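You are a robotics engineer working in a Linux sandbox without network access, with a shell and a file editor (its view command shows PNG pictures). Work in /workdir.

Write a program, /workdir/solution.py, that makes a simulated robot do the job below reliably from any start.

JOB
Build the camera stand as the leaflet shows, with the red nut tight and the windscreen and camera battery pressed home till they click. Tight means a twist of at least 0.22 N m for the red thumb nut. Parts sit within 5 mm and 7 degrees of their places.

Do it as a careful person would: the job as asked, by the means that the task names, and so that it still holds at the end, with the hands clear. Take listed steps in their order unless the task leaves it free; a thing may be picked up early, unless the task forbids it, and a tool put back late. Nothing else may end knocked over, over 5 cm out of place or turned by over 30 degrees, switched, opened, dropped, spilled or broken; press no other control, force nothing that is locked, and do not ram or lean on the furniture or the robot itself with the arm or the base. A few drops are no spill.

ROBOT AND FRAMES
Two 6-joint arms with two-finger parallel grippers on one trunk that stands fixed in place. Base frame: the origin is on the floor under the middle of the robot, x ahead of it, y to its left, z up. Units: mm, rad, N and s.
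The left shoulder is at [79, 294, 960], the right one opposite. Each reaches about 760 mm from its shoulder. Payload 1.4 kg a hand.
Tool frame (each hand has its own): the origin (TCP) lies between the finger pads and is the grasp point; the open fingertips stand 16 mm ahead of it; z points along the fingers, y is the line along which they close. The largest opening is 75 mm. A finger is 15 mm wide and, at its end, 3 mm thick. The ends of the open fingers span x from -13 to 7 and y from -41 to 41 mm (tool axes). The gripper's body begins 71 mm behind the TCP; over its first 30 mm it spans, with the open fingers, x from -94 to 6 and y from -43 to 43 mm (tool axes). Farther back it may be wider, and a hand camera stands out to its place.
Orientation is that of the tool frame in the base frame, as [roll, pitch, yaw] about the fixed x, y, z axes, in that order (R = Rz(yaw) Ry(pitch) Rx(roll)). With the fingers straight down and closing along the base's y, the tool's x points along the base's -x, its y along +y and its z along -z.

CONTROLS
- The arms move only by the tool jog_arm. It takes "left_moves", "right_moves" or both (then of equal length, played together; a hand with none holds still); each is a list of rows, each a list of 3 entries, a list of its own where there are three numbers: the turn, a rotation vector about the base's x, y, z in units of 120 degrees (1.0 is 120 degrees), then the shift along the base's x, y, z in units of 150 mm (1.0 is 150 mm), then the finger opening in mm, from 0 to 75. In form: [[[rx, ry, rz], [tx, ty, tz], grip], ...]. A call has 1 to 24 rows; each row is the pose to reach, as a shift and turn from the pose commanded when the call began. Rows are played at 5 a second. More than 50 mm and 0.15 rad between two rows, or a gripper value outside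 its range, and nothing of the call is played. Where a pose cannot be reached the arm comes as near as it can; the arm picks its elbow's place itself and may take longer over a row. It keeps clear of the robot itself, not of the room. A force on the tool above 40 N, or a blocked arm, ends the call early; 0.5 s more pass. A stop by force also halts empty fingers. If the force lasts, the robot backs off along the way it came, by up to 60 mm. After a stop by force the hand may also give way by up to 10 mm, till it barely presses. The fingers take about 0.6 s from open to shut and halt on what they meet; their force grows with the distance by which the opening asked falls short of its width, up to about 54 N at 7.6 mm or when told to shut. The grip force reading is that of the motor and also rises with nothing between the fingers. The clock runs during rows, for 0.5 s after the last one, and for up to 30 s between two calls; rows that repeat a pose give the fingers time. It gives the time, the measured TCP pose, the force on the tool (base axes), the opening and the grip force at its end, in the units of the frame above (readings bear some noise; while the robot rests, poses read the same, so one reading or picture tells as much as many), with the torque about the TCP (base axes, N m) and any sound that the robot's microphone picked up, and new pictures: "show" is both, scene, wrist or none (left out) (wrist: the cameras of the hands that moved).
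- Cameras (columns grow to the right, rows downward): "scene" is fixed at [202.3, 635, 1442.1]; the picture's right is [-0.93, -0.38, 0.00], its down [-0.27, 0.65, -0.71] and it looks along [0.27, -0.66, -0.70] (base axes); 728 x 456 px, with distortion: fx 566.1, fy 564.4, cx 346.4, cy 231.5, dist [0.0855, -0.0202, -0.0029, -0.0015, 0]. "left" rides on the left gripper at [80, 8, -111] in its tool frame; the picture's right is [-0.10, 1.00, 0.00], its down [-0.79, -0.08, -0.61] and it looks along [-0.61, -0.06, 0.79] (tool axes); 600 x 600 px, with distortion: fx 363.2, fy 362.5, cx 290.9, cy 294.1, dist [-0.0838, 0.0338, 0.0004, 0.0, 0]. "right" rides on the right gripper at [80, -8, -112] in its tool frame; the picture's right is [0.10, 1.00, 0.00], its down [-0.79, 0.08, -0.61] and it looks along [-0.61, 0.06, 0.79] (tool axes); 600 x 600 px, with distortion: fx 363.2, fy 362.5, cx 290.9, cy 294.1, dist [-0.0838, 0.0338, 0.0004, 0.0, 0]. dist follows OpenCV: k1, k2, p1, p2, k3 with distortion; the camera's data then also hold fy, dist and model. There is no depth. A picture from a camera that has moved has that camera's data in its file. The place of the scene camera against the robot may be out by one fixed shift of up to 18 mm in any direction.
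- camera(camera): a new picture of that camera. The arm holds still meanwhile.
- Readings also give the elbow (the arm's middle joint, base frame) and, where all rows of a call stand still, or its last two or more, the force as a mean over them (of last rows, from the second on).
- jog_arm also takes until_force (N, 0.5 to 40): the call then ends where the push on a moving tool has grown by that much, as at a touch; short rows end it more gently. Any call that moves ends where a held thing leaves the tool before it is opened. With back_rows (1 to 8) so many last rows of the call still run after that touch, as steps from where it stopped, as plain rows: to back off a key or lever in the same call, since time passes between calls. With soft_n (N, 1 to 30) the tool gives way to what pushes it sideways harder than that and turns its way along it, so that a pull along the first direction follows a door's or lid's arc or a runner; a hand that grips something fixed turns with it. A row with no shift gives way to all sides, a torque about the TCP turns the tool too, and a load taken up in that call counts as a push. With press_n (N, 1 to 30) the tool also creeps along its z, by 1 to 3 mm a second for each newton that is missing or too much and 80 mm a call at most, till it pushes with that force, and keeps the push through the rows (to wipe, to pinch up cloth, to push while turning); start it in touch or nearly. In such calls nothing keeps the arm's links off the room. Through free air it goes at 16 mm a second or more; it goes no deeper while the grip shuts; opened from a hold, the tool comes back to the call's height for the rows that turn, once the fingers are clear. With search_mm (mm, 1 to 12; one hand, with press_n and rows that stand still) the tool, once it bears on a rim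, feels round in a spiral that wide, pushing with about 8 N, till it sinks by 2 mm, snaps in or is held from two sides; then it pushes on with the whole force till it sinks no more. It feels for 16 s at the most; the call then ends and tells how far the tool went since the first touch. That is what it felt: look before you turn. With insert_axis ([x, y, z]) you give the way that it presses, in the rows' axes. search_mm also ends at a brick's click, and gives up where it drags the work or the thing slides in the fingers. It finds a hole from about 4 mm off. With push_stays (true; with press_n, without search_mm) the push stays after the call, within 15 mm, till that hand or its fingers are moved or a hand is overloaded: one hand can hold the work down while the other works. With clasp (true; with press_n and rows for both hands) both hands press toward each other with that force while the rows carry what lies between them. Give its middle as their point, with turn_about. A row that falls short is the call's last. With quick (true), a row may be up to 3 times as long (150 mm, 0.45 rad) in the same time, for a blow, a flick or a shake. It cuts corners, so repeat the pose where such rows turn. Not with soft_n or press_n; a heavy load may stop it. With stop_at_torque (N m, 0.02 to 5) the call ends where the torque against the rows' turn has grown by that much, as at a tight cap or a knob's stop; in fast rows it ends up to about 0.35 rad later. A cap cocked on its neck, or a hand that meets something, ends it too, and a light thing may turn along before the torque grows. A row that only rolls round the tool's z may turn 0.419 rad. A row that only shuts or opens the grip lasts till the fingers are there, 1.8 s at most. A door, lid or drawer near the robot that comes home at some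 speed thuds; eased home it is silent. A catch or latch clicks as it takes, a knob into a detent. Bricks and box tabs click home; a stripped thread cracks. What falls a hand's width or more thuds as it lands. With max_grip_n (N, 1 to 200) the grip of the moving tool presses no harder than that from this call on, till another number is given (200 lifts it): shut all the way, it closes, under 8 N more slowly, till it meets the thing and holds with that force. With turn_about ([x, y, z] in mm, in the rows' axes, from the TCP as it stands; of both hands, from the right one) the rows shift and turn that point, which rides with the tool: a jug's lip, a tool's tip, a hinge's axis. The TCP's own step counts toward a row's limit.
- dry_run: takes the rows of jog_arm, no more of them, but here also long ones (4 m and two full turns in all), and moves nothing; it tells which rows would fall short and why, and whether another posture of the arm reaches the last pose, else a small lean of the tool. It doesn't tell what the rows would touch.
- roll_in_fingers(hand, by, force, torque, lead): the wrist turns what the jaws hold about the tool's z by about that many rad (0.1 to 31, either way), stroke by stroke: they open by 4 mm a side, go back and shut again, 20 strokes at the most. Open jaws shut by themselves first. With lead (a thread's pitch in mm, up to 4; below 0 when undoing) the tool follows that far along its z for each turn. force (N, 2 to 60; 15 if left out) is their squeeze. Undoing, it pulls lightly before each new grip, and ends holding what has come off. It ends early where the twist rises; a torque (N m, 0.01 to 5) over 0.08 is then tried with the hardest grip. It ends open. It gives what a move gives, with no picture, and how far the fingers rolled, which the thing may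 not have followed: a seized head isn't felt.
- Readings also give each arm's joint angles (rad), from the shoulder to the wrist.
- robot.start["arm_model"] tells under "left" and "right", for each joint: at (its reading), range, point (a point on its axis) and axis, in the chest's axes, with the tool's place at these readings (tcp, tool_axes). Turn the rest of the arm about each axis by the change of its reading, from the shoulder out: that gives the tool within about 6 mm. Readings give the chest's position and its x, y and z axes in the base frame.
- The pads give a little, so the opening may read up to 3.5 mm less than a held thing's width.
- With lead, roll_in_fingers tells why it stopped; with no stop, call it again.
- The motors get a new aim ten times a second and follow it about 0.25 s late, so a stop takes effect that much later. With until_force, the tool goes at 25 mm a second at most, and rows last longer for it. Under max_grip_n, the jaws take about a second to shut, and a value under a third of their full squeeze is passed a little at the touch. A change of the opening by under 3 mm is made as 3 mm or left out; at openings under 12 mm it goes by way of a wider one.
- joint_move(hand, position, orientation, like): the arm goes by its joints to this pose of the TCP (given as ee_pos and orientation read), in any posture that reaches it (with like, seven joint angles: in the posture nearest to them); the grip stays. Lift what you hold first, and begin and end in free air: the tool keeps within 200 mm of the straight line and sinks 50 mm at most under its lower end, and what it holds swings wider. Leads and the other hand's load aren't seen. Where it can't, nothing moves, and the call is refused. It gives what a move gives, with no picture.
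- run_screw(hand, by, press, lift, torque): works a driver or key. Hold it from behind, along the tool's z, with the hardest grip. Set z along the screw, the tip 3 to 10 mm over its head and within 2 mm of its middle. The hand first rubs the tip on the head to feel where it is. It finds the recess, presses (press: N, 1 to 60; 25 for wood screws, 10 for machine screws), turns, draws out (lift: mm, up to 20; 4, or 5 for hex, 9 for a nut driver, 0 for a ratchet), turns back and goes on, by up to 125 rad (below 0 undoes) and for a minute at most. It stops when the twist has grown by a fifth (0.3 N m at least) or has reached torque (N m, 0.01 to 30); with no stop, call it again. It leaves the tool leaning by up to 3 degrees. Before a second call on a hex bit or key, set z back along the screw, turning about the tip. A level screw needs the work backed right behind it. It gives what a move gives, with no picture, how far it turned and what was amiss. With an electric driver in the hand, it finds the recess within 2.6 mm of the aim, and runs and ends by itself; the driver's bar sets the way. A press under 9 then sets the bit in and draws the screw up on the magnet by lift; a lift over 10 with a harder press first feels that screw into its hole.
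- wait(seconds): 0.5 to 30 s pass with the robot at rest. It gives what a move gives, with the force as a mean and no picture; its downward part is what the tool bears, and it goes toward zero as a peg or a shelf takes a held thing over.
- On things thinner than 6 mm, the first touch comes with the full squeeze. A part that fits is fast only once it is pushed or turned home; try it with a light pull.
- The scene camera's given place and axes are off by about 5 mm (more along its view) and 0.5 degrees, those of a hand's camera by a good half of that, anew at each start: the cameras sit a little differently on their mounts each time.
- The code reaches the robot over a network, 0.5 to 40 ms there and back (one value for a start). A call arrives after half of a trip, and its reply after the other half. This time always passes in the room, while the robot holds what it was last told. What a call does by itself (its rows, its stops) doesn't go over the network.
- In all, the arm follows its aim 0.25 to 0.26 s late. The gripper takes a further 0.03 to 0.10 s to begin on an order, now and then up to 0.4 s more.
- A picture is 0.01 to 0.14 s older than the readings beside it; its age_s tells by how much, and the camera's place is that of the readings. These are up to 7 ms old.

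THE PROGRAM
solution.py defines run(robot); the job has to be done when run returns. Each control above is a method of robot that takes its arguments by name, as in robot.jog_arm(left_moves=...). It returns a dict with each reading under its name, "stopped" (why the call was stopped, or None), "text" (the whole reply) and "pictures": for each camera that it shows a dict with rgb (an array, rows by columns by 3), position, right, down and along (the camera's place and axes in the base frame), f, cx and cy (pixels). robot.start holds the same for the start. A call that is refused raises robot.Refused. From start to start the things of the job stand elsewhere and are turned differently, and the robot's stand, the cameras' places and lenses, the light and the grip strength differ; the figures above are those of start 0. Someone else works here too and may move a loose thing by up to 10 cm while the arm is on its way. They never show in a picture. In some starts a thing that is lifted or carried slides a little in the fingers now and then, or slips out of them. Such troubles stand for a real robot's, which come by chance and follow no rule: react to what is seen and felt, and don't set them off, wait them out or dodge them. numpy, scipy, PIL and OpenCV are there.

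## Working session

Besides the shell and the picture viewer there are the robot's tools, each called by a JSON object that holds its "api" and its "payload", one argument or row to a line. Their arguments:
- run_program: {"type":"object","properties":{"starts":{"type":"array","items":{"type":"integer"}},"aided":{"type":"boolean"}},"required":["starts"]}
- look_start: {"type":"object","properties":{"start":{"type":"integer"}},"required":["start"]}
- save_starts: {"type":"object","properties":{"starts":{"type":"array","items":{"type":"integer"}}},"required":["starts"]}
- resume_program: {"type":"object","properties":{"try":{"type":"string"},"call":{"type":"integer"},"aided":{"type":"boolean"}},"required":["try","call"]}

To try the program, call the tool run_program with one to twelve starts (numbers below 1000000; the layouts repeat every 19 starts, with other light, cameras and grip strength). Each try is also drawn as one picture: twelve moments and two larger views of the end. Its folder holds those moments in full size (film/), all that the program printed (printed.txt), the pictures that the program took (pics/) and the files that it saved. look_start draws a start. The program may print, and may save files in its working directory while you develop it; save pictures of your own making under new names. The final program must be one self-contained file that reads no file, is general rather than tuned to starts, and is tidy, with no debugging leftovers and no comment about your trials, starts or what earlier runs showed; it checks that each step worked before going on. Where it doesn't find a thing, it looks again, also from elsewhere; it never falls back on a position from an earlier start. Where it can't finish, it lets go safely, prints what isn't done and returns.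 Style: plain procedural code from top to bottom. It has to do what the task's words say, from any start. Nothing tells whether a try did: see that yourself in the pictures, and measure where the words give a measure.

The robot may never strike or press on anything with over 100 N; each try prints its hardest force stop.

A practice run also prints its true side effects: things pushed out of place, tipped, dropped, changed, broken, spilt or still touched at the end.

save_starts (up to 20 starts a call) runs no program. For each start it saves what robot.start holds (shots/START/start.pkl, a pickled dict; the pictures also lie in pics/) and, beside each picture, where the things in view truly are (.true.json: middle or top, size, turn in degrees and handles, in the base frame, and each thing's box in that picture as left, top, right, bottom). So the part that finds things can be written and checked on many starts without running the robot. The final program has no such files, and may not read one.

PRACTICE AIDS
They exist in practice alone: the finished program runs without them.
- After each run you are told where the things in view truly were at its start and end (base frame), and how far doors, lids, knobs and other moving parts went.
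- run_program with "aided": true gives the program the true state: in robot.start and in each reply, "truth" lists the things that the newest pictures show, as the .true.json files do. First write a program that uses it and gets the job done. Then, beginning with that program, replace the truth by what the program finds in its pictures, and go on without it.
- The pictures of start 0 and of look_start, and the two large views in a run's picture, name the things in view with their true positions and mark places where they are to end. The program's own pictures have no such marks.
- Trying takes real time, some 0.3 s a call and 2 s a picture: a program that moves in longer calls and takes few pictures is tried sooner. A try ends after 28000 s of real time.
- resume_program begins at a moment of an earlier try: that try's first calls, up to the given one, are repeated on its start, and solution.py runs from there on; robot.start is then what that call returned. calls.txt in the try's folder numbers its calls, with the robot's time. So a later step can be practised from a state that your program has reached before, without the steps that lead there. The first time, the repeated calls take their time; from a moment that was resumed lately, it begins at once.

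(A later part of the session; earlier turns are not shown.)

```bash
cd /workdir; cat src/a_geometry.py src/b_models.py
```

```text
"""Builds the camera stand of the leaflet with two arms and their hand cameras.

All planning is done in the kit frame: its origin lies on the kit board under the middle of the
stand plate, x points to the sockets and z up. Poses are 4 x 4 matrices, lengths are in mm.
"""
from copy import copy
from types import SimpleNamespace

import cv2
import numpy as np
from scipy.linalg import block_diag
from scipy.spatial.transform import Rotation

HANDS = ("left", "right")
OTHER = {"left": "right", "right": "left"}
SIDE = {"left": 1, "right": -1}
X, Y, Z = np.eye(3)


class Trouble(Exception):
    """A step did not go as it should."""


# ---------------------------------------------------------------- poses

def frame(p=(0, 0, 0), R=None):
    T = np.eye(4)
    T[:3, 3] = p
    if R is not None:
        T[:3, :3] = R
    return T


def inv(T):
    return np.linalg.inv(T)


def carry(T, points):
    return np.asarray(points, float) @ T[:3, :3].T + T[:3, 3]


def turn(rotvec):
    return cv2.Rodrigues(np.asarray(rotvec, float))[0]


def rotvec(T):
    return Rotation.from_matrix(T[:3, :3]).as_rotvec()


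def spin(axis, degrees):
    return frame(R=turn(np.radians(degrees) * np.asarray(axis, float)))


def unit(v):
    return v / np.maximum(np.linalg.norm(v, axis=-1, keepdims=True), 1e-12)


def nudge(T, step):
    """T after a shift and a turn along its own axes."""
    return T @ frame(step[:3], turn(step[3:6]))


def gap(A, B):
    """The step that nudges A to B."""
    D = inv(A) @ B
    return np.r_[D[:3, 3], rotvec(D)]


def shove(T, step):
    """T after a shift and a turn about its origin along the outer axes."""
    return frame(T[:3, 3] + step[:3], turn(step[3:6]) @ T[:3, :3])


def apart(A, B):
    """The step that shoves A to B."""
    return np.r_[B[:3, 3] - A[:3, 3], rotvec(B[:3, :3] @ A[:3, :3].T)]


def raised(T, height):
    return frame(height * Z) @ T


def size(step):
    """Length in mm and angle in degrees of a step."""
    return np.linalg.norm(step[:3]), np.degrees(np.linalg.norm(step[3:6]))


# ---------------------------------------------------------------- shapes made of convex pieces

def ring(radius, sides, z, at=(0, 0)):
    a = (np.arange(sides) + 0.5) * 2 * np.pi / sides
    return np.c_[at[0] + radius * np.cos(a), at[1] + radius * np.sin(a), np.full(sides, z)]


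def rect(x0, x1, y0, y1, z):
    return np.array([[x0, y0, z], [x1, y0, z], [x1, y1, z], [x0, y1, z]], float)


def square(hx, hy, z, at=(0, 0)):
    return rect(at[0] - hx, at[0] + hx, at[1] - hy, at[1] + hy, z)


def upright(x, hy, z0, z1):
    return np.array([[x, -hy, z0], [x, hy, z0], [x, hy, z1], [x, -hy, z1]], float)


def prism(low, high):
    """A convex solid between two outlines. An edge is its two ends and its two faces' normals."""
    low2, high2, n = np.roll(low, -1, 0), np.roll(high, -1, 0), len(low)
    caps = [np.cross(o[1] - o[0], o[2] - o[0]) for o in (low, high)]
    normals = unit(np.vstack([np.cross(high2 - low, high - low2)] + caps))
    on = np.vstack([(low + low2 + high + high2) / 4, low[0], high[0]])
    normals *= np.sign(((on - (low.mean(0) + high.mean(0)) / 2) * normals).sum(1))[:, None]
    walls = normals[:-2]
    edges = np.concatenate([np.stack([low, low2, walls, np.tile(normals[-2], (n, 1))], 1),
                            np.stack([high, high2, walls, np.tile(normals[-1], (n, 1))], 1),
                            np.stack([low, high, walls, np.roll(walls, 1, 0)], 1)])
    return dict(edges=edges, planes=np.c_[normals, (on * normals).sum(1)], low=low, high=high)


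def box(x0, x1, y0, y1, z0, z1):
    return prism(rect(x0, x1, y0, y1, z0), rect(x0, x1, y0, y1, z1))


def block(hx, hy, z0, z1, at=(0, 0)):
    return prism(square(hx, hy, z0, at), square(hx, hy, z1, at))


def drum(radius, z0, z1, at=(0, 0), sides=20):
    return prism(ring(radius, sides, z0, at), ring(radius, sides, z1, at))


def mark(outline, normal):
    """An outline drawn on a face."""
    normals = np.tile(np.asarray(normal, float), (len(outline), 1))
    return dict(edges=np.stack([outline, np.roll(outline, -1, 0), normals, normals], 1))


def mouth(rim, throat):
    """The two outlines of a chamfered hole."""
    slope = -prism(throat, rim)["planes"][:-2, :3]
    out = np.tile(unit(rim.mean(0) - throat.mean(0)), (len(rim), 1))
    return dict(sunk=True, edges=np.concatenate([np.stack([rim, np.roll(rim, -1, 0), out, out], 1),
                                                 np.stack([throat, np.roll(throat, -1, 0), out, slope], 1)]))


def solid(pieces):
    """The pieces' bounding planes, for tests of distance and sight."""
    pieces = [p for p in pieces if "planes" in p]
    corners = np.vstack([np.vstack([p["low"], p["high"]]) for p in pieces])
    middle = (corners.min(0) + corners.max(0)) / 2
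    return SimpleNamespace(planes=np.vstack([p["planes"] for p in pieces]), corners=corners, middle=middle,
                           pieces=pieces, first=np.cumsum([0] + [len(p["planes"]) for p in pieces[:-1]]),
                           radius=np.linalg.norm(corners - middle, axis=1).max())


def distance(S, points):
    """How far the points lie outside a solid (below 0 inside; a little short near corners)."""
    return np.maximum.reduceat(S.planes[:, :3] @ points.T - S.planes[:, 3:], S.first).min(0)


def skin(pieces, step):
    """Points spread over the pieces' surfaces."""
    points = []
    for p in (p for p in pieces if "planes" in p):
        low, high = p["low"], p["high"]
        count = np.ceil(np.linalg.norm(np.roll(low, -1, 0) - low, axis=1) / step).astype(int)
        loops = [np.vstack([np.linspace(a, b, k, endpoint=False) for a, b, k in zip(o, np.roll(o, -1, 0), count)])
                 for o in (low, high)]
        points += list(np.linspace(*loops, int(np.linalg.norm(high[0] - low[0]) / step) + 2))
        for loop in loops:
            points += list(np.linspace(loop.mean(0), loop, int(np.linalg.norm(loop[0] - loop.mean(0)) / step) + 1,
                                       endpoint=False))
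    points = np.vstack(points)
    return points[np.unique(np.round(points / (0.6 * step)), axis=0, return_index=True)[1]]


def shape(pieces, step=1.5):
    """A solid with points along the edges that a camera can see."""
    S = solid(pieces)
    edges = np.concatenate([p["edges"] for p in pieces])
    piece = np.concatenate([np.full(len(p["edges"]), i) for i, p in enumerate(pieces)])
    drawn = np.array(["planes" not in p for p in pieces])[piece]
    steps = np.array([p.get("step", step) for p in pieces])[piece]
    count = np.maximum(1, np.round(np.linalg.norm(edges[:, 1] - edges[:, 0], axis=1) / steps)).astype(int)
    i = np.repeat(np.arange(len(edges)), count)
    along = edges[i, 1] - edges[i, 0]
    P = edges[i, 0] + np.concatenate([(np.arange(c) + 0.5) / c for c in count])[:, None] * along
    across = np.cross(unit(along), edges[i, 2])
    filled = sum((distance(S, P + 0.2 * (np.cos(a) * edges[i, 2] + np.sin(a) * across)) < 0).astype(int)
                 for a in (np.arange(16) + 0.5) * np.pi / 8)
    keep = drawn[i] | ((filled != 8) & (filled < 16))
    i = i[keep]
    S.P, S.tangent, S.N1, S.N2 = P[keep], unit(along[keep]), edges[i, 2], edges[i, 3]
    S.drawn, S.piece = drawn[i], piece[i]
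    S.sunk = np.array(["sunk" in p for p in pieces])[S.piece]
    S.sharp = S.drawn | ((S.N1 * S.N2).sum(1) < 0.75)
    S.pieces = pieces
    return S


def hidden(S, points, eye, grow):
    """Which points the solid, grown by so much, hides from the eye."""
    normals, offsets = S.planes[:, :3], S.planes[:, 3:] + grow
    a = normals @ points.T - offsets
    b = normals @ eye[:, None] - offsets - a
    t = -a / np.where(np.abs(b) < 1e-9, 1e-9, b)
    enter = np.maximum.reduceat(np.where(b < 0, t, 0), S.first)
    leave = np.minimum.reduceat(np.where(b >= 0, t, 1), S.first)
    return (np.maximum(enter, 0) < np.minimum(leave, 1)).any(0)


# ---------------------------------------------------------------- the gripper

def finger(side):
    """A finger of the shut gripper: its tip, its middle and its root."""
    cuts = [rect(x0, x1, side * y0, side * y1, z) for z, x0, x1, y0, y1 in (
        (15.7, -6.3, 5.6, 0.2, 2.9), (-11.6, -29.1, 6.1, 0.6, 7.5), (-50.3, -48.6, 6.4, 4.4, 23.2))]
    return [prism(cuts[1], cuts[0]), prism(cuts[2], cuts[1]), box(-94, 7, side * 2, side * 28, -71, -52)]


def moved(pieces, T):
    return [prism(carry(T, p["low"]), carry(T, p["high"])) for p in pieces]


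def limb(a, b, radius):
    z = unit(b - a)
    x = unit(np.cross(z, [0.3, 0.5, 0.8]))
    return moved([drum(radius, -radius / 2, np.linalg.norm(b - a) + radius / 2, sides=8)],
                 frame(a, np.c_[x, np.cross(z, x), z]))[0]


FINGERS = {side: finger(side) for side in (1, -1)}
PALM = [box(-94, 7, -48, 48, -104, -62), drum(42, -166, -104, (-44, 0), 10), box(0, 75, -14, 14, -140, -120),
        *moved([block(17, 24, -27, 3)], frame((80, 0, -111)) @ spin(Y, -37.7))]
FINGER_SKIN = {side: np.vstack([skin(f[:1], 5), skin(f[1:2], 10), skin(f[2:], 20)]) for side, f in FINGERS.items()}
PALM_SKIN = skin(PALM, 22)
WIDEST = 75.0


def gripper(opening, palm=PALM):
    return solid(palm + [p for side, f in FINGERS.items() for p in moved(f, frame(side * opening / 2 * Y))])


def gripper_skin(opening):
    return np.vstack([PALM_SKIN] + [points + side * opening / 2 * Y for side, points in FINGER_SKIN.items()])


# ---------------------------------------------------------------- the kit and what stands round it

def painted(piece, colour, step=1.5):
    return dict(piece, colour=colour, step=step)


def socket(half, bore, z0, z1, at):
    return [painted(block(half, half, z0, z1, at), "dark"),
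            mouth(square(bore + 2, bore + 2, z1, at), square(bore, bore, z1 - 2, at))]


PLATE_TOP, TABLE_TOP = 7.0, -5.0
LAMP_SOCKET, POST_SOCKET, MIC_SOCKET = (62.3, 76.1), (62.3, 0), (62.3, -76.2)
BOARD, PLATE, GREEN = (-160, 180, -310, 310), (-85, 85, -105, 105), (-78.2, 34.7, -92.4, 92.4)
KIT = shape([
    painted(mark(rect(*GREEN, PLATE_TOP), Z), "green", 3),
    painted(box(*BOARD, TABLE_TOP, 0), None, 8),
    painted(box(*PLATE, 0, PLATE_TOP), "dark", 4),
    *socket(8.8, 4.2, PLATE_TOP, 33.3, LAMP_SOCKET),
    *socket(16.8, 10.3, PLATE_TOP, 43.3, POST_SOCKET),
    painted(drum(12.95, PLATE_TOP, 33.4, MIC_SOCKET), "dark"),
    mouth(ring(10.2, 20, 33.4, MIC_SOCKET), ring(8.1, 20, 31.3, MIC_SOCKET)),
    painted(block(17.8, 17.8, 0, 25.5, (105, 175)), "dark", 2.5),
    painted(block(11.9, 11.9, 0, 25.6, (105, -180)), "dark", 2.5),
    painted(drum(13.9, 0, 25, (120, -270)), "dark", 2.5),
    painted(block(7.9, 31.9, 0, 15.8, (30, -255)), "dark", 2.5),
    painted(block(19, 19, 0, 22.6, (-90, -165)), "dark", 2.5),
    painted(block(9.5, 16.5, 0, 10, (-90, -250)), "dark", 2.5)])
FIXTURES = [solid([p]) for p in KIT.pieces[3:] if "planes" in p]
LEAFLET = solid([prism(rect(193, 420, -260, 260, TABLE_TOP), rect(385, 420, -260, 260, 268))])
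TRAY_AREA = (185, 400, 225, 530)
TRAY = solid([box(*TRAY_AREA, TABLE_TOP, 45)])


def within(area, points, grow=0.0):
    x, y = points[..., 0], points[..., 1]
    return (x > area[0] - grow) & (x < area[1] + grow) & (y > area[2] - grow) & (y < area[3] + grow)


def level_grid(area, step, height):
    return np.stack(np.meshgrid(np.arange(area[0], area[1], step), np.arange(area[2], area[3], step), float(height)),
                    -1)[:, :, 0]


def ground(points, grow=0.0):
    """Height of the plate, the board or the table under the points."""
    return np.where(within(PLATE, points, grow), PLATE_TOP, np.where(within(BOARD, points, grow), 0, TABLE_TOP))


# ---------------------------------------------------------------- the parts, each as it stands in the stand

def lamp_pieces():
    head = [box(-2.2, 11.8, -30.7, 30.7, 63, 103.3), box(-11.8, -2.2, -30.7, 30.7, 63, 65)]
    for s in (1, -1):
        head += [box(-11.8, -2.2, s * 28, s * 30.7, 65, 104), box(-11.8, -8.8, s * 23.7, s * 28, 65, 104)]
    return [painted(p, "dark") for p in head] + [
        painted(block(4, 4, 0, 63), "silver"), painted(mark(upright(-2.2, 26, 68, 101), -X), "light")]


def arm_pieces():
    pieces = [box(-54, 16, -16, 16, 0, 14.8), block(26, 26, 0, 14.8, (-80, 0))]
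    for a, b in ((1, 1), (1, -1), (-1, 1), (-1, -1)):
        pieces += [box(-80 + a * 20.4, -80 + a * 23.2, b * 13.5, b * 23.2, 14.8, 21),
                   box(-80 + a * 13.5, -80 + a * 20.4, b * 20.4, b * 23.2, 14.8, 21)]
    holes = [mark(outline, normal) for z, normal in ((14.8, Z), (0, -Z))
             for outline in (square(6.1, 6.1, z), ring(13.4, 24, z, (-80, 0)))]
    return [painted(p, "blue") for p in pieces] + holes


def part(pieces, colour, turns, rests, grips, **more):
    """A part looks the same after each of its turns, and can lie with any of its rests' sides down.

    A grip is a point between the fingertips, the axis along which they close, the width there and a cost.
    """
    S = shape(pieces)
    S.colour, S.turns, S.grips, S.skin = colour, turns, grips, skin(pieces, 4)
    S.rests = [lying(S, down) for down in rests]
    core = solid([p for p in pieces if p.get("colour") == colour])
    S.core, sides = core.middle, np.ptp(core.corners, axis=0)
    S.twins = [frame(S.core, R) @ frame(-S.core) for R in Rotation.create_group("O").as_matrix()
               if np.abs(np.abs(R @ sides) / sides - 1).max() < 0.15]
    S.round, S.squeeze, S.holder = len(turns) > 8, 200, None
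    S.__dict__.update(more)
    return S


def lying(S, down):
    """The pose of a part that lies with this side down and its middle over the origin."""
    down = unit(np.asarray(down, float))
    T = frame(R=Rotation.align_vectors([-Z], [down])[0].as_matrix())
    return frame(-carry(T, S.middle) * [1, 1, 0] - carry(T, S.corners)[:, 2].min() * Z) @ T


def about_z(count):
    return [spin(Z, 360 * k / count) for k in range(count)]


def flat_turns(height):
    over = frame(height * Z) @ spin(X, 180)
    return about_z(2) + [T @ over for T in about_z(2)]


PARTS = {
    "lamp": part(
        lamp_pieces(), "dark", about_z(1), (-X, X, Y, -Y, Z),
        [((0, 0, 83), Y, 62, 0), ((0, 0, 94), Y, 62, 0.3), ((0, 22, 83), X, 23, 1), ((0, -22, 83), X, 23, 1),
         ((4.5, 0, 92), X, 14, 0.6), ((2, 19, 83), Z, 42, 0.8), ((2, -19, 83), Z, 42, 0.8),
         ((0, 0, 45), Y, 8, 0.6), ((0, 0, 45), X, 8, 0.6), ((0, 0, 22), Y, 8, 1.2), ((0, 0, 22), X, 8, 1.2)],
        holder=(105, -180, 0, 26), base="kit", seat=frame((*LAMP_SOCKET, PLATE_TOP)), depth=26.3),
    "diffuser": part(
        [painted(block(1.5, 27.5, 0, 51), "white")], "white", flat_turns(51), (X,),
        [((0, y, z), X, 3, 0.3 + abs(y) / 60) for y in (-17, 0, 17) for z in (42, 9)]
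        + [((0, 0, z), Y, 55, 0.5) for z in (44, 25.5, 7)],
        holder=(30, -255, 0, 16), base="lamp", seat=frame((-5.5, 0, 65)), depth=39, squeeze=20),
    "microphone": part(
        [painted(drum(8, 0, 88), "silver")], "silver", about_z(24), (X,),
        [((0, 0, z), Y, 16, cost) for z, cost in ((58, 0), (74, 0.3), (35, 0.3), (14, 0.8))],
        holder=(120, -270, 0, 25), base="kit", seat=frame((*MIC_SOCKET, PLATE_TOP)), depth=26.4),
    "windscreen": part(
        [painted(drum(15, 0, 38, sides=24), "orange"), mouth(ring(10.4, 24, 0), ring(8, 24, 2.4))],
        "orange", about_z(24), (X, Z, -Z),
        [((0, 0, 22), Y, 30, 0), ((0, 0, 30), Y, 30, 0.5), ((0, 0, 9), Y, 30, 0.8), ((-5, 0, 19), Z, 38, 1.2)],
        base="microphone", seat=frame((0, 0, 58)), depth=30, squeeze=15),
    "post": part(
        [painted(p, "silver") for p in (block(10, 10, 0, 160), block(6, 6, 160, 174), drum(2.6, 174, 188, sides=12))],
        "silver", about_z(4), (X,),
        [((0, 0, z), Y, 20, cost) for z, cost in ((95, 0), (120, 0.2), (145, 0.5), (70, 0.2), (35, 0.8))],
        holder=(105, 175, 0, 26), base="kit", seat=frame((*POST_SOCKET, PLATE_TOP)), depth=36.3),
    "arm": part(
        arm_pieces(), "blue", about_z(1), (-Z, Z, (-0.1, 1, 0), (-0.1, -1, 0)),
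        [((x, 0, 9), Y, 32, cost) for x, cost in ((-15, 0), (-33, 0.2), (3, 0.3))]
        + [((-80, 0, 9), Y, 52, 1.2), ((-25, 0, 7.4), Z, 14.8, 1)],
        base="post", seat=frame((0, 0, 160)), depth=28),
    "nut": part(
        [painted(drum(17, 8, 22, sides=10), "red"), painted(drum(9, 0, 8, sides=16), "red")],
        "red", about_z(10), (-Z, Z, X),
        [((0, 0, 15), X, 32.3, 0), ((0, 0, 13), Z, 22, 1)],
        base="post", seat=frame((0, 0, 174.8)), depth=13.2),
    "camera": part(
        [painted(block(20, 20, 22, 58), "dark"), painted(drum(11, 0, 22), "dark"),
         mouth(square(7.4, 14.4, 58), square(5.9, 12.9, 56.5)), painted(mark(upright(-20, 16.3, 30, 54), -X), "light")],
        "dark", about_z(1), (-Z, Z, X, -X, Y, -Y),
        [((0, 0, 40), Y, 40, 0), ((0, 0, 40), X, 40, 0.1), ((0, 0, 48), Y, 40, 0.4), ((0, 0, 48), X, 40, 0.5),
         ((0, 0, 10), Y, 22, 1), ((0, 0, 10), X, 22, 1)],
        holder=(-90, -165, 2, 23), base="arm", seat=frame((-80, 0, -7.2)), depth=22),
    "battery": part(
        [painted(block(5.5, 12.5, 0, 33), "yellow")], "yellow", flat_turns(33), (X, Y, Z),
        [((x, 0, z), Y, 25, 0.2 * abs(x) / 4 + (z > 25) * 0.3) for x in (-4, 0, 4) for z in (22, 27)]
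        + [((4, 0, 16.5), Z, 33, 0.6), ((0, 0, 24), X, 11, 0.2)],
        base="camera", seat=frame((0, 0, 35)), depth=23),
}
```

```bash
cd /workdir; cat src/c_arm.py src/d_vision.py src/e_hands.py
```

```text
# ---------------------------------------------------------------- the arms' kinematics

LOWEST = np.array([-2.583, -1.535, 0.035, -1.535, 0.035, -2.059])
HIGHEST = np.array([3.019, 2.059, 3.054, 1.535, 3.106, 2.059])
UPPER_ARM, FOREARM, FOREARM_BEND, WRIST_LINK = 264.0, 252.24, 0.24017, 73.9
WRIST_IN_TOOL = np.array([-44.0, 0, -166.35])


def forward(hand, q):
    """Tool poses in the base frame for rows of joint angles, and the places of the arm's joints."""
    q, side = np.atleast_2d(q), SIDE[hand]
    heading = -side * q[:, 0]
    out = np.c_[np.cos(heading), np.sin(heading), 0 * heading]
    left = np.cross(Z, out)
    pitch = np.cumsum(q[:, 1:4], 1) - [0, FOREARM_BEND, 0]
    links = np.sin(pitch).T[:, :, None] * out + np.cos(pitch).T[:, :, None] * Z
    shoulder = np.array([60, 300 * side, 960]) + 20 * out
    elbow = shoulder + UPPER_ARM * links[0]
    bend = elbow + FOREARM * links[1]
    wrist = bend + WRIST_LINK * links[2]
    axis = np.cross(left, links[2])
    z = np.sin(q[:, 4:5]) * links[2] - side * np.cos(q[:, 4:5]) * left
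    x = np.cos(q[:, 5:6]) * axis - side * np.sin(q[:, 5:6]) * np.cross(z, axis)
    T = np.tile(np.eye(4), (len(q), 1, 1))
    T[:, :3, :3] = np.stack([x, np.cross(z, x), z], 2)
    T[:, :3, 3] = wrist - T[:, :3, :3] @ WRIST_IN_TOOL
    return T, np.stack([shoulder, elbow, bend, wrist], 1)


def backward(hand, T):
    """Joint angles for a stack of tool poses in the base frame; out of reach, the elbow's is below 0."""
    T, side = np.reshape(T, (-1, 4, 4)), SIDE[hand]
    x, z = T[:, :3, 0], T[:, :3, 2]
    wrist = T[:, :3, 3] + T[:, :3, :3] @ WRIST_IN_TOOL - [60, 300 * side, 960]
    heading = np.arctan2(wrist[:, 1], wrist[:, 0])
    out = np.c_[np.cos(heading), np.sin(heading), 0 * heading]
    left = np.cross(Z, out)
    last = np.arctan2((z * out).sum(1), z[:, 2]) % (2 * np.pi)
    ahead = (wrist * out).sum(1) - 20 - WRIST_LINK * np.sin(last)
    above = wrist[:, 2] - WRIST_LINK * np.cos(last)
    cosine = (ahead ** 2 + above ** 2 - UPPER_ARM ** 2 - FOREARM ** 2) / (2 * UPPER_ARM * FOREARM)
    knee = np.arccos(np.clip(cosine, -1, 1))
    lift = np.arctan2(ahead, above) - np.arctan2(FOREARM * np.sin(knee), UPPER_ARM + FOREARM * np.cos(knee))
    axis = np.cos(last)[:, None] * out - np.sin(last)[:, None] * Z
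    return np.c_[-side * heading, lift, np.where(cosine < 1, knee + FOREARM_BEND, 1 - cosine),
                 last - lift - knee - FOREARM_BEND, np.arccos(np.clip(-side * (z * left).sum(1), -1, 1)),
                 np.arctan2(-side * (x * np.cross(z, axis)).sum(1), (x * axis).sum(1))]


def leeway(q):
    """How far (rad) each posture is from the ends of the joints' ranges and from a stretched elbow."""
    room = np.minimum(q - LOWEST, HIGHEST - q)
    room[:, 2] = np.minimum(room[:, 2], (q[:, 2] - FOREARM_BEND - 0.25) / 3)
    room[:, 4] -= 0.25
    return room.min(1)


# ---------------------------------------------------------------- pictures

def view(picture, hand):
    rgb = picture["rgb"].astype(np.float32)
    u, _, v = np.linalg.svd(np.c_[picture["right"], picture["down"], picture["along"]])
    return SimpleNamespace(
        hand=hand, given=frame(picture["position"], u @ v), rgb=cv2.GaussianBlur(rgb, (0, 0), 0.8),
        tone=cv2.GaussianBlur(16 * np.sqrt(rgb + 8), (0, 0), 0.6), dist=np.array(picture["dist"], float),
        lens=np.array([[picture["f"], 0, picture["cx"]], [0, picture["fy"], picture["cy"]], [0, 0, 1]]),
        robot=[], maps={})


def project(V, points):
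    """Pixels of points given in the camera's frame."""
    x, y = (points[..., k] / np.maximum(points[..., 2], 1) for k in (0, 1))
    r = np.minimum(x * x + y * y, 2.5)
    k1, k2, p1, p2 = V.dist[:4]
    scale = 1 + k1 * r + k2 * r * r
    return np.stack([V.lens[0, 0] * (x * scale + 2 * p1 * x * y + p2 * (r + 2 * x * x)) + V.lens[0, 2],
                     V.lens[1, 1] * (y * scale + p1 * (r + 2 * y * y) + 2 * p2 * x * y) + V.lens[1, 2]], -1)


def lens_pose(V):
    return V.tool @ V.mount


def pixels(V, points):
    return project(V, carry(inv(lens_pose(V)), points))


def on_level(V, places, height):
    """Where the rays through these pixels meet a level plane."""
    T = lens_pose(V)
    xy = cv2.undistortPoints(np.asarray(places, float).reshape(-1, 1, 2), V.lens, V.dist).reshape(-1, 2)
    rays = np.c_[xy, np.ones(len(xy))] @ T[:3, :3].T
    return T[:3, 3] + rays * ((height - T[2, 3]) / np.minimum(rays[:, 2], -1e-3))[:, None]


def sample(image, places):
    flat = places.reshape(-1, 2).astype(np.float32)
    padded = np.vstack([flat, np.zeros((1024 - len(flat) % 1024, 2), np.float32)]).reshape(-1, 1024, 2)
    values = cv2.remap(image, padded, None, cv2.INTER_LINEAR, borderMode=cv2.BORDER_REPLICATE)
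    return values.reshape((-1,) + image.shape[2:])[:len(flat)].reshape(places.shape[:-1] + image.shape[2:])


def in_sight(V, points, blockers):
    """Which points lie in the picture with none of the blockers, each a solid, a pose and a growth, in the way."""
    T = lens_pose(V)
    seen = carry(inv(T), points)
    places = project(V, seen)
    clear = (seen[:, 2] > 25) & (places > 3).all(1) & (places < np.array(V.rgb.shape[1::-1]) - 4).all(1)
    rays = unit(points - T[:3, 3])
    for S, pose, grow in blockers:
        middle = carry(pose, S.middle) - T[:3, 3]
        near = clear & (middle @ middle - np.maximum(rays @ middle, 0) ** 2 < (S.radius + grow + 1) ** 2)
        if near.any():
            back = inv(pose)
            clear[near] = ~hidden(S, carry(back, points[near]), carry(back, T[:3, 3]), grow)
    return clear


def edges_in_sight(V, S, pose, blockers):
    eye = carry(inv(pose), lens_pose(V)[:3, 3])
    toward = unit(eye - S.P)
    a, b = (toward * S.N1).sum(1), (toward * S.N2).sum(1)
    i = np.flatnonzero((((a > 0) != (b > 0)) & ~S.drawn) | (S.sharp & (a > 0.05) & (b > 0.05)))
    lifted = S.P[i] + np.where(S.sunk[i, None], 7, 0) * toward[i]
    return i[in_sight(V, carry(pose, lifted), [(S, pose, -0.25)] + blockers)]


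# ---------------------------------------------------------------- fitting edges

def body(S, pose, hand=None, spread=None, pivot=None):
    """A shape at a pose in the kit frame, or in a hand's tool frame.

    With a spread it may be fitted: by about so many mm and degrees along and about the pivot's axes.
    """
    return SimpleNamespace(shape=S, pose=pose, hand=hand, spread=spread,
                           pivot=frame(carry(pose, S.middle)) if pivot is None else pivot)


def find_edges(V, points, tangents, reach):
    """For model edge points in the camera's frame, the picture's strongest edges across them."""
    places = project(V, points)
    along = unit(project(V, points + 0.5 * tangents) - places)
    across = np.c_[-along[:, 1], along[:, 0]]
    steps = np.arange(-reach - 2, reach + 3.0)
    lines = places[:, None] + steps[:, None] * across[:, None]
    profile = sum(sample(V.tone, lines + k * along[:, None]) for k in (-1.5, 0, 1.5)) / 3
    slope = np.sqrt(((profile[:, 2:] - profile[:, :-2]) ** 2).mean(-1)) / 2
    a, b, c = slope[:, :-2], slope[:, 1:-1], slope[:, 2:]
    offsets = steps[2:-2] + np.clip(0.5 * (a - c) / np.minimum(a - 2 * b + c, -1e-6), -0.5, 0.5)
    pull = np.stack([((project(V, points + 0.01 * e) - places) * across).sum(1) / 0.01 for e in np.eye(3)], 1)
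    return offsets, np.where((b > a) & (b >= c) & (b > 1.5), np.minimum(b, 12), 0), pull


def settle(views, bodies, sigmas, others=(), start=np.zeros(6)):
    """Moves the views' hands and the free bodies till the bodies' edges lie on those in the pictures.

    Each body is told how many of its edge points were in sight, how many were met, and how far it went.
    """
    free = [b for b in bodies if b.spread is not None]
    slot = {id(item): slice(6 * k, 6 * k + 6) for k, item in enumerate(list(views) + free)}
    prior = block_diag(*[inv(V.doubt) for V in views],
                       *[np.diag(np.r_[b.spread[:3], np.radians(b.spread[3:])] ** -2.0) for b in free])
    x, first = np.zeros(len(prior)), {id(V): V.tool for V in views} | {id(b): b.pose for b in free}
    holder = {V.hand: V for V in views}
    x[:6], views[0].tool = start, nudge(views[0].tool, start)

    def parent(b):
        return holder[b.hand].tool if b.hand else np.eye(4)

    for turn_number, sigma in enumerate(sigmas):
        if turn_number % 3 == 0:
            sights = [(V, b, edges_in_sight(V, b.shape, parent(b) @ b.pose, [
                (o.shape, parent(o) @ o.pose, 0.0 if o.shape is KIT else 0.7) for o in [*bodies, *others] if o is not b
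            ] + [(o.shape, V.tool @ o.pose if o.hand else o.pose, 1.0) for o in V.robot]))
                for V in views for b in bodies]
        H, g = prior.copy(), -prior @ x
        for b in bodies:
            b.seen = b.met = 0
        for V, b, i in sights:
            if len(i) < 3:
                continue
            to_lens = inv(lens_pose(V)) @ parent(b)
            points = carry(to_lens @ b.pose, b.shape.P[i])
            offsets, peaks, pull = find_edges(V, points, b.shape.tangent[i] @ (to_lens @ b.pose)[:3, :3].T,
                                              int(2.5 * sigma) + 1)
            votes = peaks * np.exp(-offsets ** 2 / (2 * sigma ** 2))
            best = np.arange(len(i)), votes.argmax(1)
            weight = votes[best] / (votes.sum(1) + 1.5)
            b.seen += len(i)
            b.met += np.count_nonzero((np.abs(offsets[best]) < 1.2) & (weight > 0.25))
            J = np.zeros((len(i), len(x)))
            for item, F, sign in ((V, inv(V.mount), -1), (holder.get(b.hand), to_lens, 1), (b, to_lens @ b.pivot, 1)):
                if id(item) in slot:
                    local = pull @ F[:3, :3]
                    J[:, slot[id(item)]] += sign * np.c_[local, np.cross(carry(inv(F), points), local)]
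            weighted = J.T * (0.2 * weight / sigma ** 2)
            H, g = H + weighted @ J, g + weighted @ offsets[best]
        x = x + np.linalg.solve(H, g)
        for V in views:
            V.tool = nudge(first[id(V)], x[slot[id(V)]])
        for b in free:
            b.pose = nudge(b.pivot, x[slot[id(b)]]) @ inv(b.pivot) @ first[id(b)]
    doubt = inv(H)
    for item in [*views, *free]:
        item.went, item.left = x[slot[id(item)]], doubt[slot[id(item)], slot[id(item)]]
    for b in bodies:
        b.share = b.met / max(b.seen, 1)


# ---------------------------------------------------------------- where the hands truly are

# An arm's errors: offsets of its joints, their sag, the kit's place against the arm, and the joints' play.
OFFSETS, SAG, STAND, PLAY = slice(0, 6), slice(6, 12), slice(12, 18), slice(18, 24)
USUAL_ERRORS = np.r_[np.zeros(6), np.radians([0, 0.55, 0.15, 0.45, 0, 0]), np.zeros(12)]
ERROR_SIZES = np.r_[np.radians([1, 1.2, 1.2, 2.5, 2.5, 2.5]), np.radians([0.01, 0.3, 0.3, 0.4, 0.3, 0.1]),
                    12, 12, 7, np.radians([0.3, 0.3, 2]), np.radians([0.15, 0.08, 0.08, 0.15, 0.15, 0.15])]
PICTURE_ERROR = np.diag(np.r_[0.25, 0.25, 0.25, np.radians([0.05, 0.05, 0.05])] ** 2)


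def new_hand(name, reading):
    hand = SimpleNamespace(name=name, errors=USUAL_ERRORS, doubt=np.diag(ERROR_SIZES ** 2), kit=None, mount=None,
                           white=None, grip=WIDEST, load=None)
    take_reading(hand, reading)
    hand.aim, hand.q_seen = hand.read, hand.q
    return hand


def take_reading(hand, reading):
    hand.read = frame(reading[hand.name + "_ee_pos"],
                      Rotation.from_euler("xyz", reading[hand.name + "_orientation"]).as_matrix())
    hand.q = backward(hand.name, hand.read)[0]
    hand.width = max(reading[hand.name + "_width"], 0)
    hand.force = np.array(reading.get(hand.name + "_mean force", reading[hand.name + "_wrist_force"]))
    hand.torque = np.array(reading[hand.name + "_wrist_torque"])


def play_left(hand, q):
    """The share of the joints' play, as last seen, that still holds at these angles."""
    return np.exp(-np.abs(q - hand.q_seen) / 0.25)


def joint_errors(hand, q, errors):
    T, joints = forward(hand.name, q)
    lever = (T @ [-40, 0, -110, 1])[:, None, :3] - joints[:, [0, 0, 1, 2, 3, 3]]
    left = np.cross(Z, unit(joints[:, 0] - [60, 300 * SIDE[hand.name], 960]))
    axes = np.stack([0 * left, left, left, left, np.cross(left, unit(joints[:, 3] - joints[:, 2])), T[:, :3, 2]], 1)
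    moments = (np.cross(Z, lever) * axes).sum(2) / [1, 400, 300, 150, 100, 10]
    return errors[..., OFFSETS] + errors[..., SAG] * moments + errors[..., PLAY] * play_left(hand, q)


def kit_pose(hand):
    """The kit frame in the base frame, as this arm finds it."""
    return nudge(hand.kit, hand.errors[STAND])


def posture(hand):
    return hand.q + joint_errors(hand, hand.q, hand.errors)[0]


def tool_pose(hand):
    return inv(kit_pose(hand)) @ forward(hand.name, posture(hand))[0][0]


def postures_for(hand, poses):
    return backward(hand.name, kit_pose(hand) @ poses)


def readings_for(hand, q):
    """The poses that are read when the arm truly has these postures."""
    first = q - joint_errors(hand, q, hand.errors)
    return forward(hand.name, q - joint_errors(hand, first, hand.errors))[0]


def expect(hand, V):
    """Gives a new view the pose that the arm's known errors lead one to expect, and its doubt."""
    keep = np.ones(24)
    keep[PLAY] = play_left(hand, hand.q)
    hand.errors, hand.q_seen = hand.errors * keep, hand.q
    hand.doubt = hand.doubt * np.outer(keep, keep) + np.diag((1 - keep ** 2) * ERROR_SIZES ** 2)
    trials = hand.errors + 1e-3 * np.diag(ERROR_SIZES)
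    q = np.tile(hand.q, (24, 1))
    poses = forward(hand.name, q + joint_errors(hand, q, trials))[0]
    V.tool, V.mount = tool_pose(hand), hand.mount
    V.slopes = np.array([gap(V.tool, inv(nudge(hand.kit, e[STAND])) @ T) for e, T in zip(trials, poses)]).T
    V.slopes /= 1e-3 * ERROR_SIZES
    V.doubt = V.slopes @ hand.doubt @ V.slopes.T + PICTURE_ERROR


def learn(hand, V):
    """Takes what a fitted view shows into the arm's errors."""
    gain = hand.doubt @ V.slopes.T @ inv(V.doubt)
    hand.errors = hand.errors + gain @ V.went
    hand.doubt = hand.doubt - gain @ (V.doubt - V.left) @ gain.T
    V.doubt = V.left


def fit_mount(hand, V):
    """Finds where the camera sits on its hand from the outlines of the fingers."""
    V.tool, V.mount = inv(hand.read) @ V.given, np.eye(4)
    V.doubt = np.diag([2.5] * 3 + [0.004] * 3) ** 2
    fingers = [body(shape(f[:2]), frame(side * hand.width / 2 * Y)) for side, f in FINGERS.items()]
    for b in fingers:
        b.shape.sharp[:] = False
        b.shape.N1[b.shape.P[:, 2] < -45] = b.shape.N2[b.shape.P[:, 2] < -45] = 0
    best = None
    for shift in (0 * X, 3 * X, -3 * X, 3 * Y, -3 * Y):
        trial = copy(V)
        trial.tool = nudge(V.tool, np.r_[shift, 0, 0, 0])
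        settle([trial], fingers, (5, 4, 3, 2, 1.5, 1, 1, 0.7, 0.7))
        share = np.mean([b.share for b in fingers])
        if best is None or share > best[0] + 0.03:
            best = share, trial.tool
    return best
```

```bash
cd /workdir; cat src/f_motion.py src/g_looking.py
```

```text
# ---------------------------------------------------------------- free room

SHELF = solid([box(-200, 135, -420, 420, 600, 925)])
LINK_RADIUS = 48.0


def place_of(job, b):
    return tool_pose(job.hands[b.hand]) @ b.pose if b.hand else b.pose


def arm_solids(hand, q=None, opening=None, palm=PALM):
    """The gripper and the links of an arm, each with its pose in the kit frame."""
    T, joints = forward(hand.name, posture(hand) if q is None else q)
    back = inv(kit_pose(hand))
    links = solid([limb(a, b, LINK_RADIUS - 6) for a, b in zip(joints[0], joints[0, 1:])])
    return [(gripper(hand.width if opening is None else opening, palm), back @ T[0]), (links, back)]


def obstacles(job, hand, skip=(), other_arm=True):
    found = [(S, np.eye(4)) for S in (*FIXTURES, LEAFLET, TRAY)] + [(SHELF, inv(kit_pose(hand)))]
    found += [(b.shape, place_of(job, b)) for name, b in job.things.items()
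              if name not in skip and b.hand != hand.name]
    return found + (arm_solids(job.hands[OTHER[hand.name]]) if other_arm else [])


def room(points, solids, cap=30.0, floor=True):
    """For each set of points, their least distance from the solids; the ground counts as a little farther."""
    flat = points.reshape(-1, 3)
    least = np.minimum(flat[:, 2] - ground(flat, 3) + 2.5, cap) if floor else np.full(len(flat), cap)
    x, y, z = np.ascontiguousarray(flat.T)
    for S, pose in solids:
        corners = carry(pose, S.corners)
        low, high = corners.min(0) - cap, corners.max(0) + cap
        near = np.flatnonzero((z < high[2]) & (x > low[0]) & (x < high[0]) & (y > low[1]) & (y < high[1]) & (z > low[2]))
        if len(near):
            least[near] = np.minimum(least[near], distance(S, carry(inv(pose), flat[near])))
    return least.reshape(points.shape[:-1]).min(-1)


def spread_over(poses, points):
    return points @ poses[:, :3, :3].transpose(0, 2, 1) + poses[:, None, :3, 3]


def clearance(hand, q, solids, opening, load=None):
    """How near the arm comes to the solids in each posture."""
    T, joints = forward(hand.name, q)
    back = inv(kit_pose(hand))
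    links = np.concatenate([np.linspace(joints[:, k], joints[:, k + 1], n, axis=1)[:, skip:]
                            for k, n, skip in ((0, 6, 3), (1, 7, 1), (2, 3, 1))], 1)
    fingers = np.vstack([points + side * opening / 2 * Y for side, points in FINGER_SKIN.items()])
    least = np.minimum(room(spread_over(back @ T, fingers), solids), room(spread_over(back @ T, PALM_SKIN), solids, 34) - 4)
    if load is not None:
        least = np.minimum(least, room(spread_over(back @ T, load), solids))
    return np.minimum(least, room(carry(back, links), solids, 30 + LINK_RADIUS) - LINK_RADIUS)


def load_skin(job, hand):
    b = job.things.get(hand.load)
    return None if b is None else carry(b.pose, b.shape.skin[::3])


# ---------------------------------------------------------------- moving

def absorb(job, reply):
    for hand in job.hands.values():
        take_reading(hand, reply)
    job.heard += reply["text"].lower()


def play(job, hand, poses, may_stop=False, **options):
    """Sends the tool through poses, given as they are read. Tells whether it was stopped on the way."""
    for k in range(0, len(poses), 24):
        steps = [apart(hand.aim, T) for T in poses[k:k + 24]]
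        rows = [[(s[3:] / np.radians(120)).tolist(), (s[:3] / 150).tolist(), float(hand.grip)] for s in steps]
        reply = job.robot.jog_arm(**{hand.name + "_moves": rows}, **options)
        absorb(job, reply)
        hand.aim = hand.read if reply["stopped"] else poses[k:k + 24][-1]
        if hand.load and hand.grip == 0 and lost_load(job, hand, reply):
            job.things.pop(hand.load)
            name, hand.load = hand.load, None
            raise Trouble(f"the {name} slipped out of the {hand.name} hand")
        if reply["stopped"]:
            if may_stop:
                return True
            raise Trouble(f"the {hand.name} arm was stopped: {reply['stopped']}")
    return False


def lost_load(job, hand, reply):
    return hand.width < hand.held_width - 3 and hand.width < 2 or "left the" in str(reply["stopped"])


def steps_to(start, step, length, angle=0.1):
    count = int(max(size(step)[0] / length, np.linalg.norm(step[3:]) / angle)) + 1
    return [shove(start, step * k / count) for k in range(1, count + 1)]


def reading_at(hand, pose):
    q = postures_for(hand, pose)
    if leeway(q)[0] < -0.06:
        raise Trouble(f"a pose is out of the {hand.name} arm's reach")
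    return readings_for(hand, q)[0]


def glide(job, hand, pose, length=12.0, hold=1, **options):
    """Moves the tool in a straight line by as much as it is away from the pose."""
    poses = steps_to(hand.aim, apart(hand.read, reading_at(hand, pose)), length)
    return play(job, hand, poses + poses[-1:] * hold, **options)


def home_in(job, hand, pose, within_mm=0.7, tries=4):
    """Brings the tool onto a pose against the joints' friction, each time coming down from a little above."""
    goal = reading_at(hand, pose)
    for _ in range(tries):
        error = apart(hand.read, goal)
        if np.linalg.norm(error[:2]) < within_mm and abs(error[2]) < 3 * within_mm and size(error)[1] < 0.7 * within_mm:
            return
        aim = shove(hand.aim, 0.8 * error)
        play(job, hand, steps_to(hand.aim, apart(hand.aim, raised(aim, 8)), 12)
             + [raised(aim, height) for height in (8, 6, 4, 2, 0, 0)])


def set_grip(job, hand, opening, **options):
    hand.grip = opening
    play(job, hand, [hand.aim] * 2, **options)


def between(hand, postures):
    """Closely spaced postures along straight lines in the joints, and how far along each one is."""
    q = [postures[0][None]]
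    for a, b in zip(postures, postures[1:]):
        q.append(np.linspace(a, b, int(np.abs((b - a) * [650, 600, 450, 260, 220, 130]).max() / 14) + 2)[1:])
    q = np.vstack(q)
    T = forward(hand.name, q)[0]
    shifts = np.linalg.norm(np.diff(T[:, :3, 3], axis=0), axis=1)
    turns = np.linalg.norm(np.diff(T[:, :3, :3], axis=0), axis=(1, 2)) / np.sqrt(2)
    return q, np.r_[0, np.cumsum(np.maximum(shifts, 300 * turns) + 1e-6)]


def detours(hand, start, goal):
    """Lists of postures to pass through, the plainest first."""
    def lifted(q, height):
        up = backward(hand.name, raised(forward(hand.name, q)[0][0], height))
        return up[0] if leeway(up)[0] > 0.03 else q - [0, height / 450, 0, 0, 0, 0]

    yield []
    heights = (0, 40, 90, 160, 240)
    for a, b in sorted(((a, b) for a in heights for b in heights), key=sum)[1:]:
        yield [lifted(start, a), lifted(goal, b)]
    chance = np.random.default_rng(0)
    for _ in range(120):
        middle = (start + goal) / 2 + chance.normal(size=6) * [0.4, 0.3, 0.3, 0.4, 0.4, 0.4] - [0, 0.45, 0, 0, 0, 0]
        yield [lifted(start, chance.choice(heights[:3])), middle, lifted(goal, chance.choice(heights[:3]))]


def travel(job, hand, pose, opening=None):
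    """Takes the hand to a pose along a way that keeps clear of all that is known, slowly where it is close."""
    start, goal = posture(hand), postures_for(hand, pose)[0]
    solids, load = obstacles(job, hand), load_skin(job, hand)
    opening = hand.grip if opening is None else opening
    wide, best = max(hand.width, opening), None
    for through in detours(hand, start, goal):
        if through and leeway(np.array(through)).min() < 0:
            continue
        q, along = between(hand, [start, *through, goal])
        free = clearance(hand, q, solids, wide, load)
        needed = np.minimum(20, np.minimum(free[0] - 1 + 0.2 * along, free[-1] - 1 + 0.2 * (along[-1] - along)))
        spare = (free - needed).min()
        if best is None or spare > best[0]:
            best = spare, q, along, free
        if spare >= 0:
            break
    spare, q, along, free = best
    if spare < -8:
        raise Trouble(f"no free way for the {hand.name} arm")
    marks = [0.0]
    while marks[-1] < along[-1]:
        near = free[np.abs(along - marks[-1]) < 40].min()
        marks.append(marks[-1] + min(np.clip(1.3 * near, 10, 36), 12 + 0.6 * marks[-1], 6 + 0.5 * (along[-1] - marks[-1])))
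    poses = readings_for(hand, np.array([np.interp(marks[1:], along, angles) for angles in q.T]).T)
    slack = apart(hand.read, hand.aim)
    hand.grip = opening
    play(job, hand, [shove(T, slack * max(0, 0.8 - 0.2 * k)) for k, T in enumerate([*poses, *[poses[-1]] * 2])])
    hand.aim = shove(hand.aim, 0.3 * apart(hand.aim, hand.read))


def park(job, hand):
    """Takes the hand up and out to its own side."""
    rest = inv(kit_pose(hand)) @ frame((290, 420 * SIDE[hand.name], 1010)) @ spin(Y, 180)
    if size(apart(tool_pose(hand), rest))[0] > 30:
        travel(job, hand, rest)


# ---------------------------------------------------------------- looking

GAZE = unit(np.array([0, -0.33, 1.0]))
BOARD_POINTS = np.array([p for p in level_grid(BOARD, 15, 0).reshape(-1, 3) if not within(PLATE, p, 15)])


def body_pose(V, b):
    return V.tool @ b.pose if b.hand else b.pose


def robot_bodies(job, views):
    """The grippers and links as bodies that may hide things."""
    found = []
    for hand in job.hands.values():
        own = any(V.hand == hand.name for V in views)
        (fingers, pose), (links, back) = arm_solids(hand, palm=PALM[:1] if own else PALM)
        found += [body(fingers, np.eye(4), hand.name)] if own else [body(fingers, pose), body(links, back)]
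    return found


def things_as_seen(job, views, skip=()):
    own = {V.hand for V in views}
    return [b if b.hand in own else body(b.shape, place_of(job, b)) for name, b in job.things.items()
            if name in PARTS and name not in skip]


def snap(job, hand):
    return view(job.robot.camera(camera=hand.name)["pictures"][hand.name], hand.name)


def fit_kit(V, others, sigmas, start=np.zeros(6)):
    trial, kit = copy(V), body(KIT, np.eye(4))
    settle([trial], [kit], sigmas, others, start)
    trial.share, trial.seen, trial.met = kit.share, kit.seen, kit.met
    return trial


def look(job, hand, V=None):
    """Takes a picture and finds from the kit's edges where it was taken from."""
    V = V or snap(job, hand)
    expect(hand, V)
    V.robot, others = robot_bodies(job, [V]), things_as_seen(job, [V])
    best = fit_kit(V, others, (6, 5, 4, 3, 2, 1.5, 1, 1))
    if best.share < 0.72 and best.seen > 80:
        unsure, wide, chance = copy(hand), copy(V), np.random.default_rng(0)
        unsure.doubt = hand.doubt + np.diag(np.r_[np.zeros(18), np.full(6, 0.012 ** 2)])
        expect(unsure, wide)
        for _ in range(14):
            trial = fit_kit(wide, others, (14, 10, 7, 5, 3, 2, 1.5, 1, 1), chance.multivariate_normal(np.zeros(6), wide.doubt))
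            if trial.share > best.share + 0.1 and trial.seen > 0.7 * best.seen:
                best, hand.doubt = trial, unsure.doubt if trial.share > 0.55 else hand.doubt
            if best.share > 0.72:
                break
    V.share = best.share
    if best.share > 0.55:
        learn(hand, best)
        V = best
    board = BOARD_POINTS[in_sight(V, BOARD_POINTS, [(b.shape, body_pose(V, b), 3) for b in V.robot + others])]
    if len(board) > 40 or hand.white is None:
        hand.white = np.median(sample(V.rgb, pixels(V, board)) if len(board) else V.rgb.reshape(-1, 3), 0)
    V.white = hand.white
    return V


def viewpoint(job, hand, points, distances, cost=None, skip=()):
    """A tool pose from which the hand's camera sees the points; cost rates the directions toward the camera."""
    target = points.mean(0)
    heading, rise, span, roll = (a.ravel() for a in np.meshgrid(
        np.radians(np.arange(0, 360, 15)), np.radians([12, 25, 40, 55, 70]), distances, np.radians(np.arange(0, 360, 30))))
    back = np.c_[np.cos(rise) * np.cos(heading), np.cos(rise) * np.sin(heading), np.sin(rise)]
    level = unit(np.cross(Z, back))
    right = np.cos(roll)[:, None] * level + np.sin(roll)[:, None] * np.cross(back, level)
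    lenses = np.tile(np.eye(4), (len(back), 1, 1))
    lenses[:, :3, :3] = np.stack([right, np.cross(right, back), -back], 2) @ np.array([X, np.cross(GAZE, X), GAZE])
    lenses[:, :3, 3] = target + span[:, None] * back
    poses = lenses @ inv(hand.mount)
    q = postures_for(hand, poses)
    costs = (0.15 * np.linalg.norm(q - posture(hand), axis=1) + 3 * np.maximum(0, 0.35 - leeway(q))
             + 0.004 * np.abs(span - distances[0]) + (0 if cost is None else cost(back)))
    order = [k for k in np.argsort(costs) if leeway(q[k:k + 1])[0] > 0.1][:400]
    solids = obstacles(job, hand)
    screens = obstacles(job, hand, (*skip, "unknown"))
    best = None
    for k in order:
        if best is not None and costs[k] > best[0]:
            break
        if clearance(hand, q[k], solids, WIDEST if hand.load is None else hand.width, load_skin(job, hand))[0] < 20:
            continue
        covered = np.any([hidden(S, carry(inv(T), points), carry(inv(T), lenses[k, :3, 3]), 0) for S, T in screens], 0)
        if best is None or costs[k] + 3 * covered.mean() < best[0]:
            best = costs[k] + 3 * covered.mean(), poses[k]
    if best is None:
        raise Trouble(f"the {hand.name} camera finds no place to look from")
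    return best[1]


def from_above(back):
    return 3 * (1 - back[:, 2])


def greenness(V):
    r, g, b = V.rgb.transpose(2, 0, 1)
    return np.clip((g - np.maximum(r, b)) / (g + 15), 0, 0.25)


def fit_plate(job, hand, V):
    """Finds the kit from the plate's green patch in this view, and learns the arm's errors from it."""
    V.tool, V.mount = tool_pose(hand), hand.mount
    green = greenness(V)
    outlines = cv2.findContours((green > 0.11).astype(np.uint8), cv2.RETR_EXTERNAL, cv2.CHAIN_APPROX_NONE)[0]
    patch = shape([*KIT.pieces[:1], painted(box(*PLATE, 0, PLATE_TOP), None, 1000)])
    for outline in sorted(outlines, key=cv2.contourArea, reverse=True)[:2]:
        middle, sides, angle = cv2.minAreaRect(on_level(V, outline[:, 0], PLATE_TOP)[:, :2].astype(np.float32))
        if not (85 < min(sides) < 140 and 150 < max(sides) < 220):
            continue
        heading = (angle + (90 if sides[0] > sides[1] else 0) + 90) % 180 - 90
        trial = copy(hand)
        trial.kit = kit_pose(hand) @ frame((*middle, 0)) @ spin(Z, heading) @ frame((-np.mean(GREEN[:2]), 0, 0))
        rough = copy(V)
        rough.tone = cv2.merge([200 * green] * 3)
        expect(trial, rough)
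        settle([rough], [body(patch, np.eye(4))], (20, 15, 10, 6, 4, 3, 2, 1.5),
               [body(gripper(hand.width, PALM[:1]), np.eye(4), hand.name)])
        learn(trial, rough)
        job.hands[hand.name] = trial
        if look(job, trial, V).share > 0.6:
            return True
        job.hands[hand.name] = hand
    return False


def find_kit(job, name):
    """Lets one hand look over the table till it has the plate well in view."""
    for x, y in ((0, 0), (0, 0), (0, 130), (0, -130), (-90, 0), (90, 0), (0, 250), (0, -250)):
        hand = job.hands[name]
        patch = carry(frame((x - 20, y, PLATE_TOP)), square(50, 80, 0))
        travel(job, hand, viewpoint(job, hand, patch, (400, 450), from_above), WIDEST)
        V = snap(job, hand)
        if fit_plate(job, hand, V):
            return V
    raise Trouble("the stand plate is not to be found")
```

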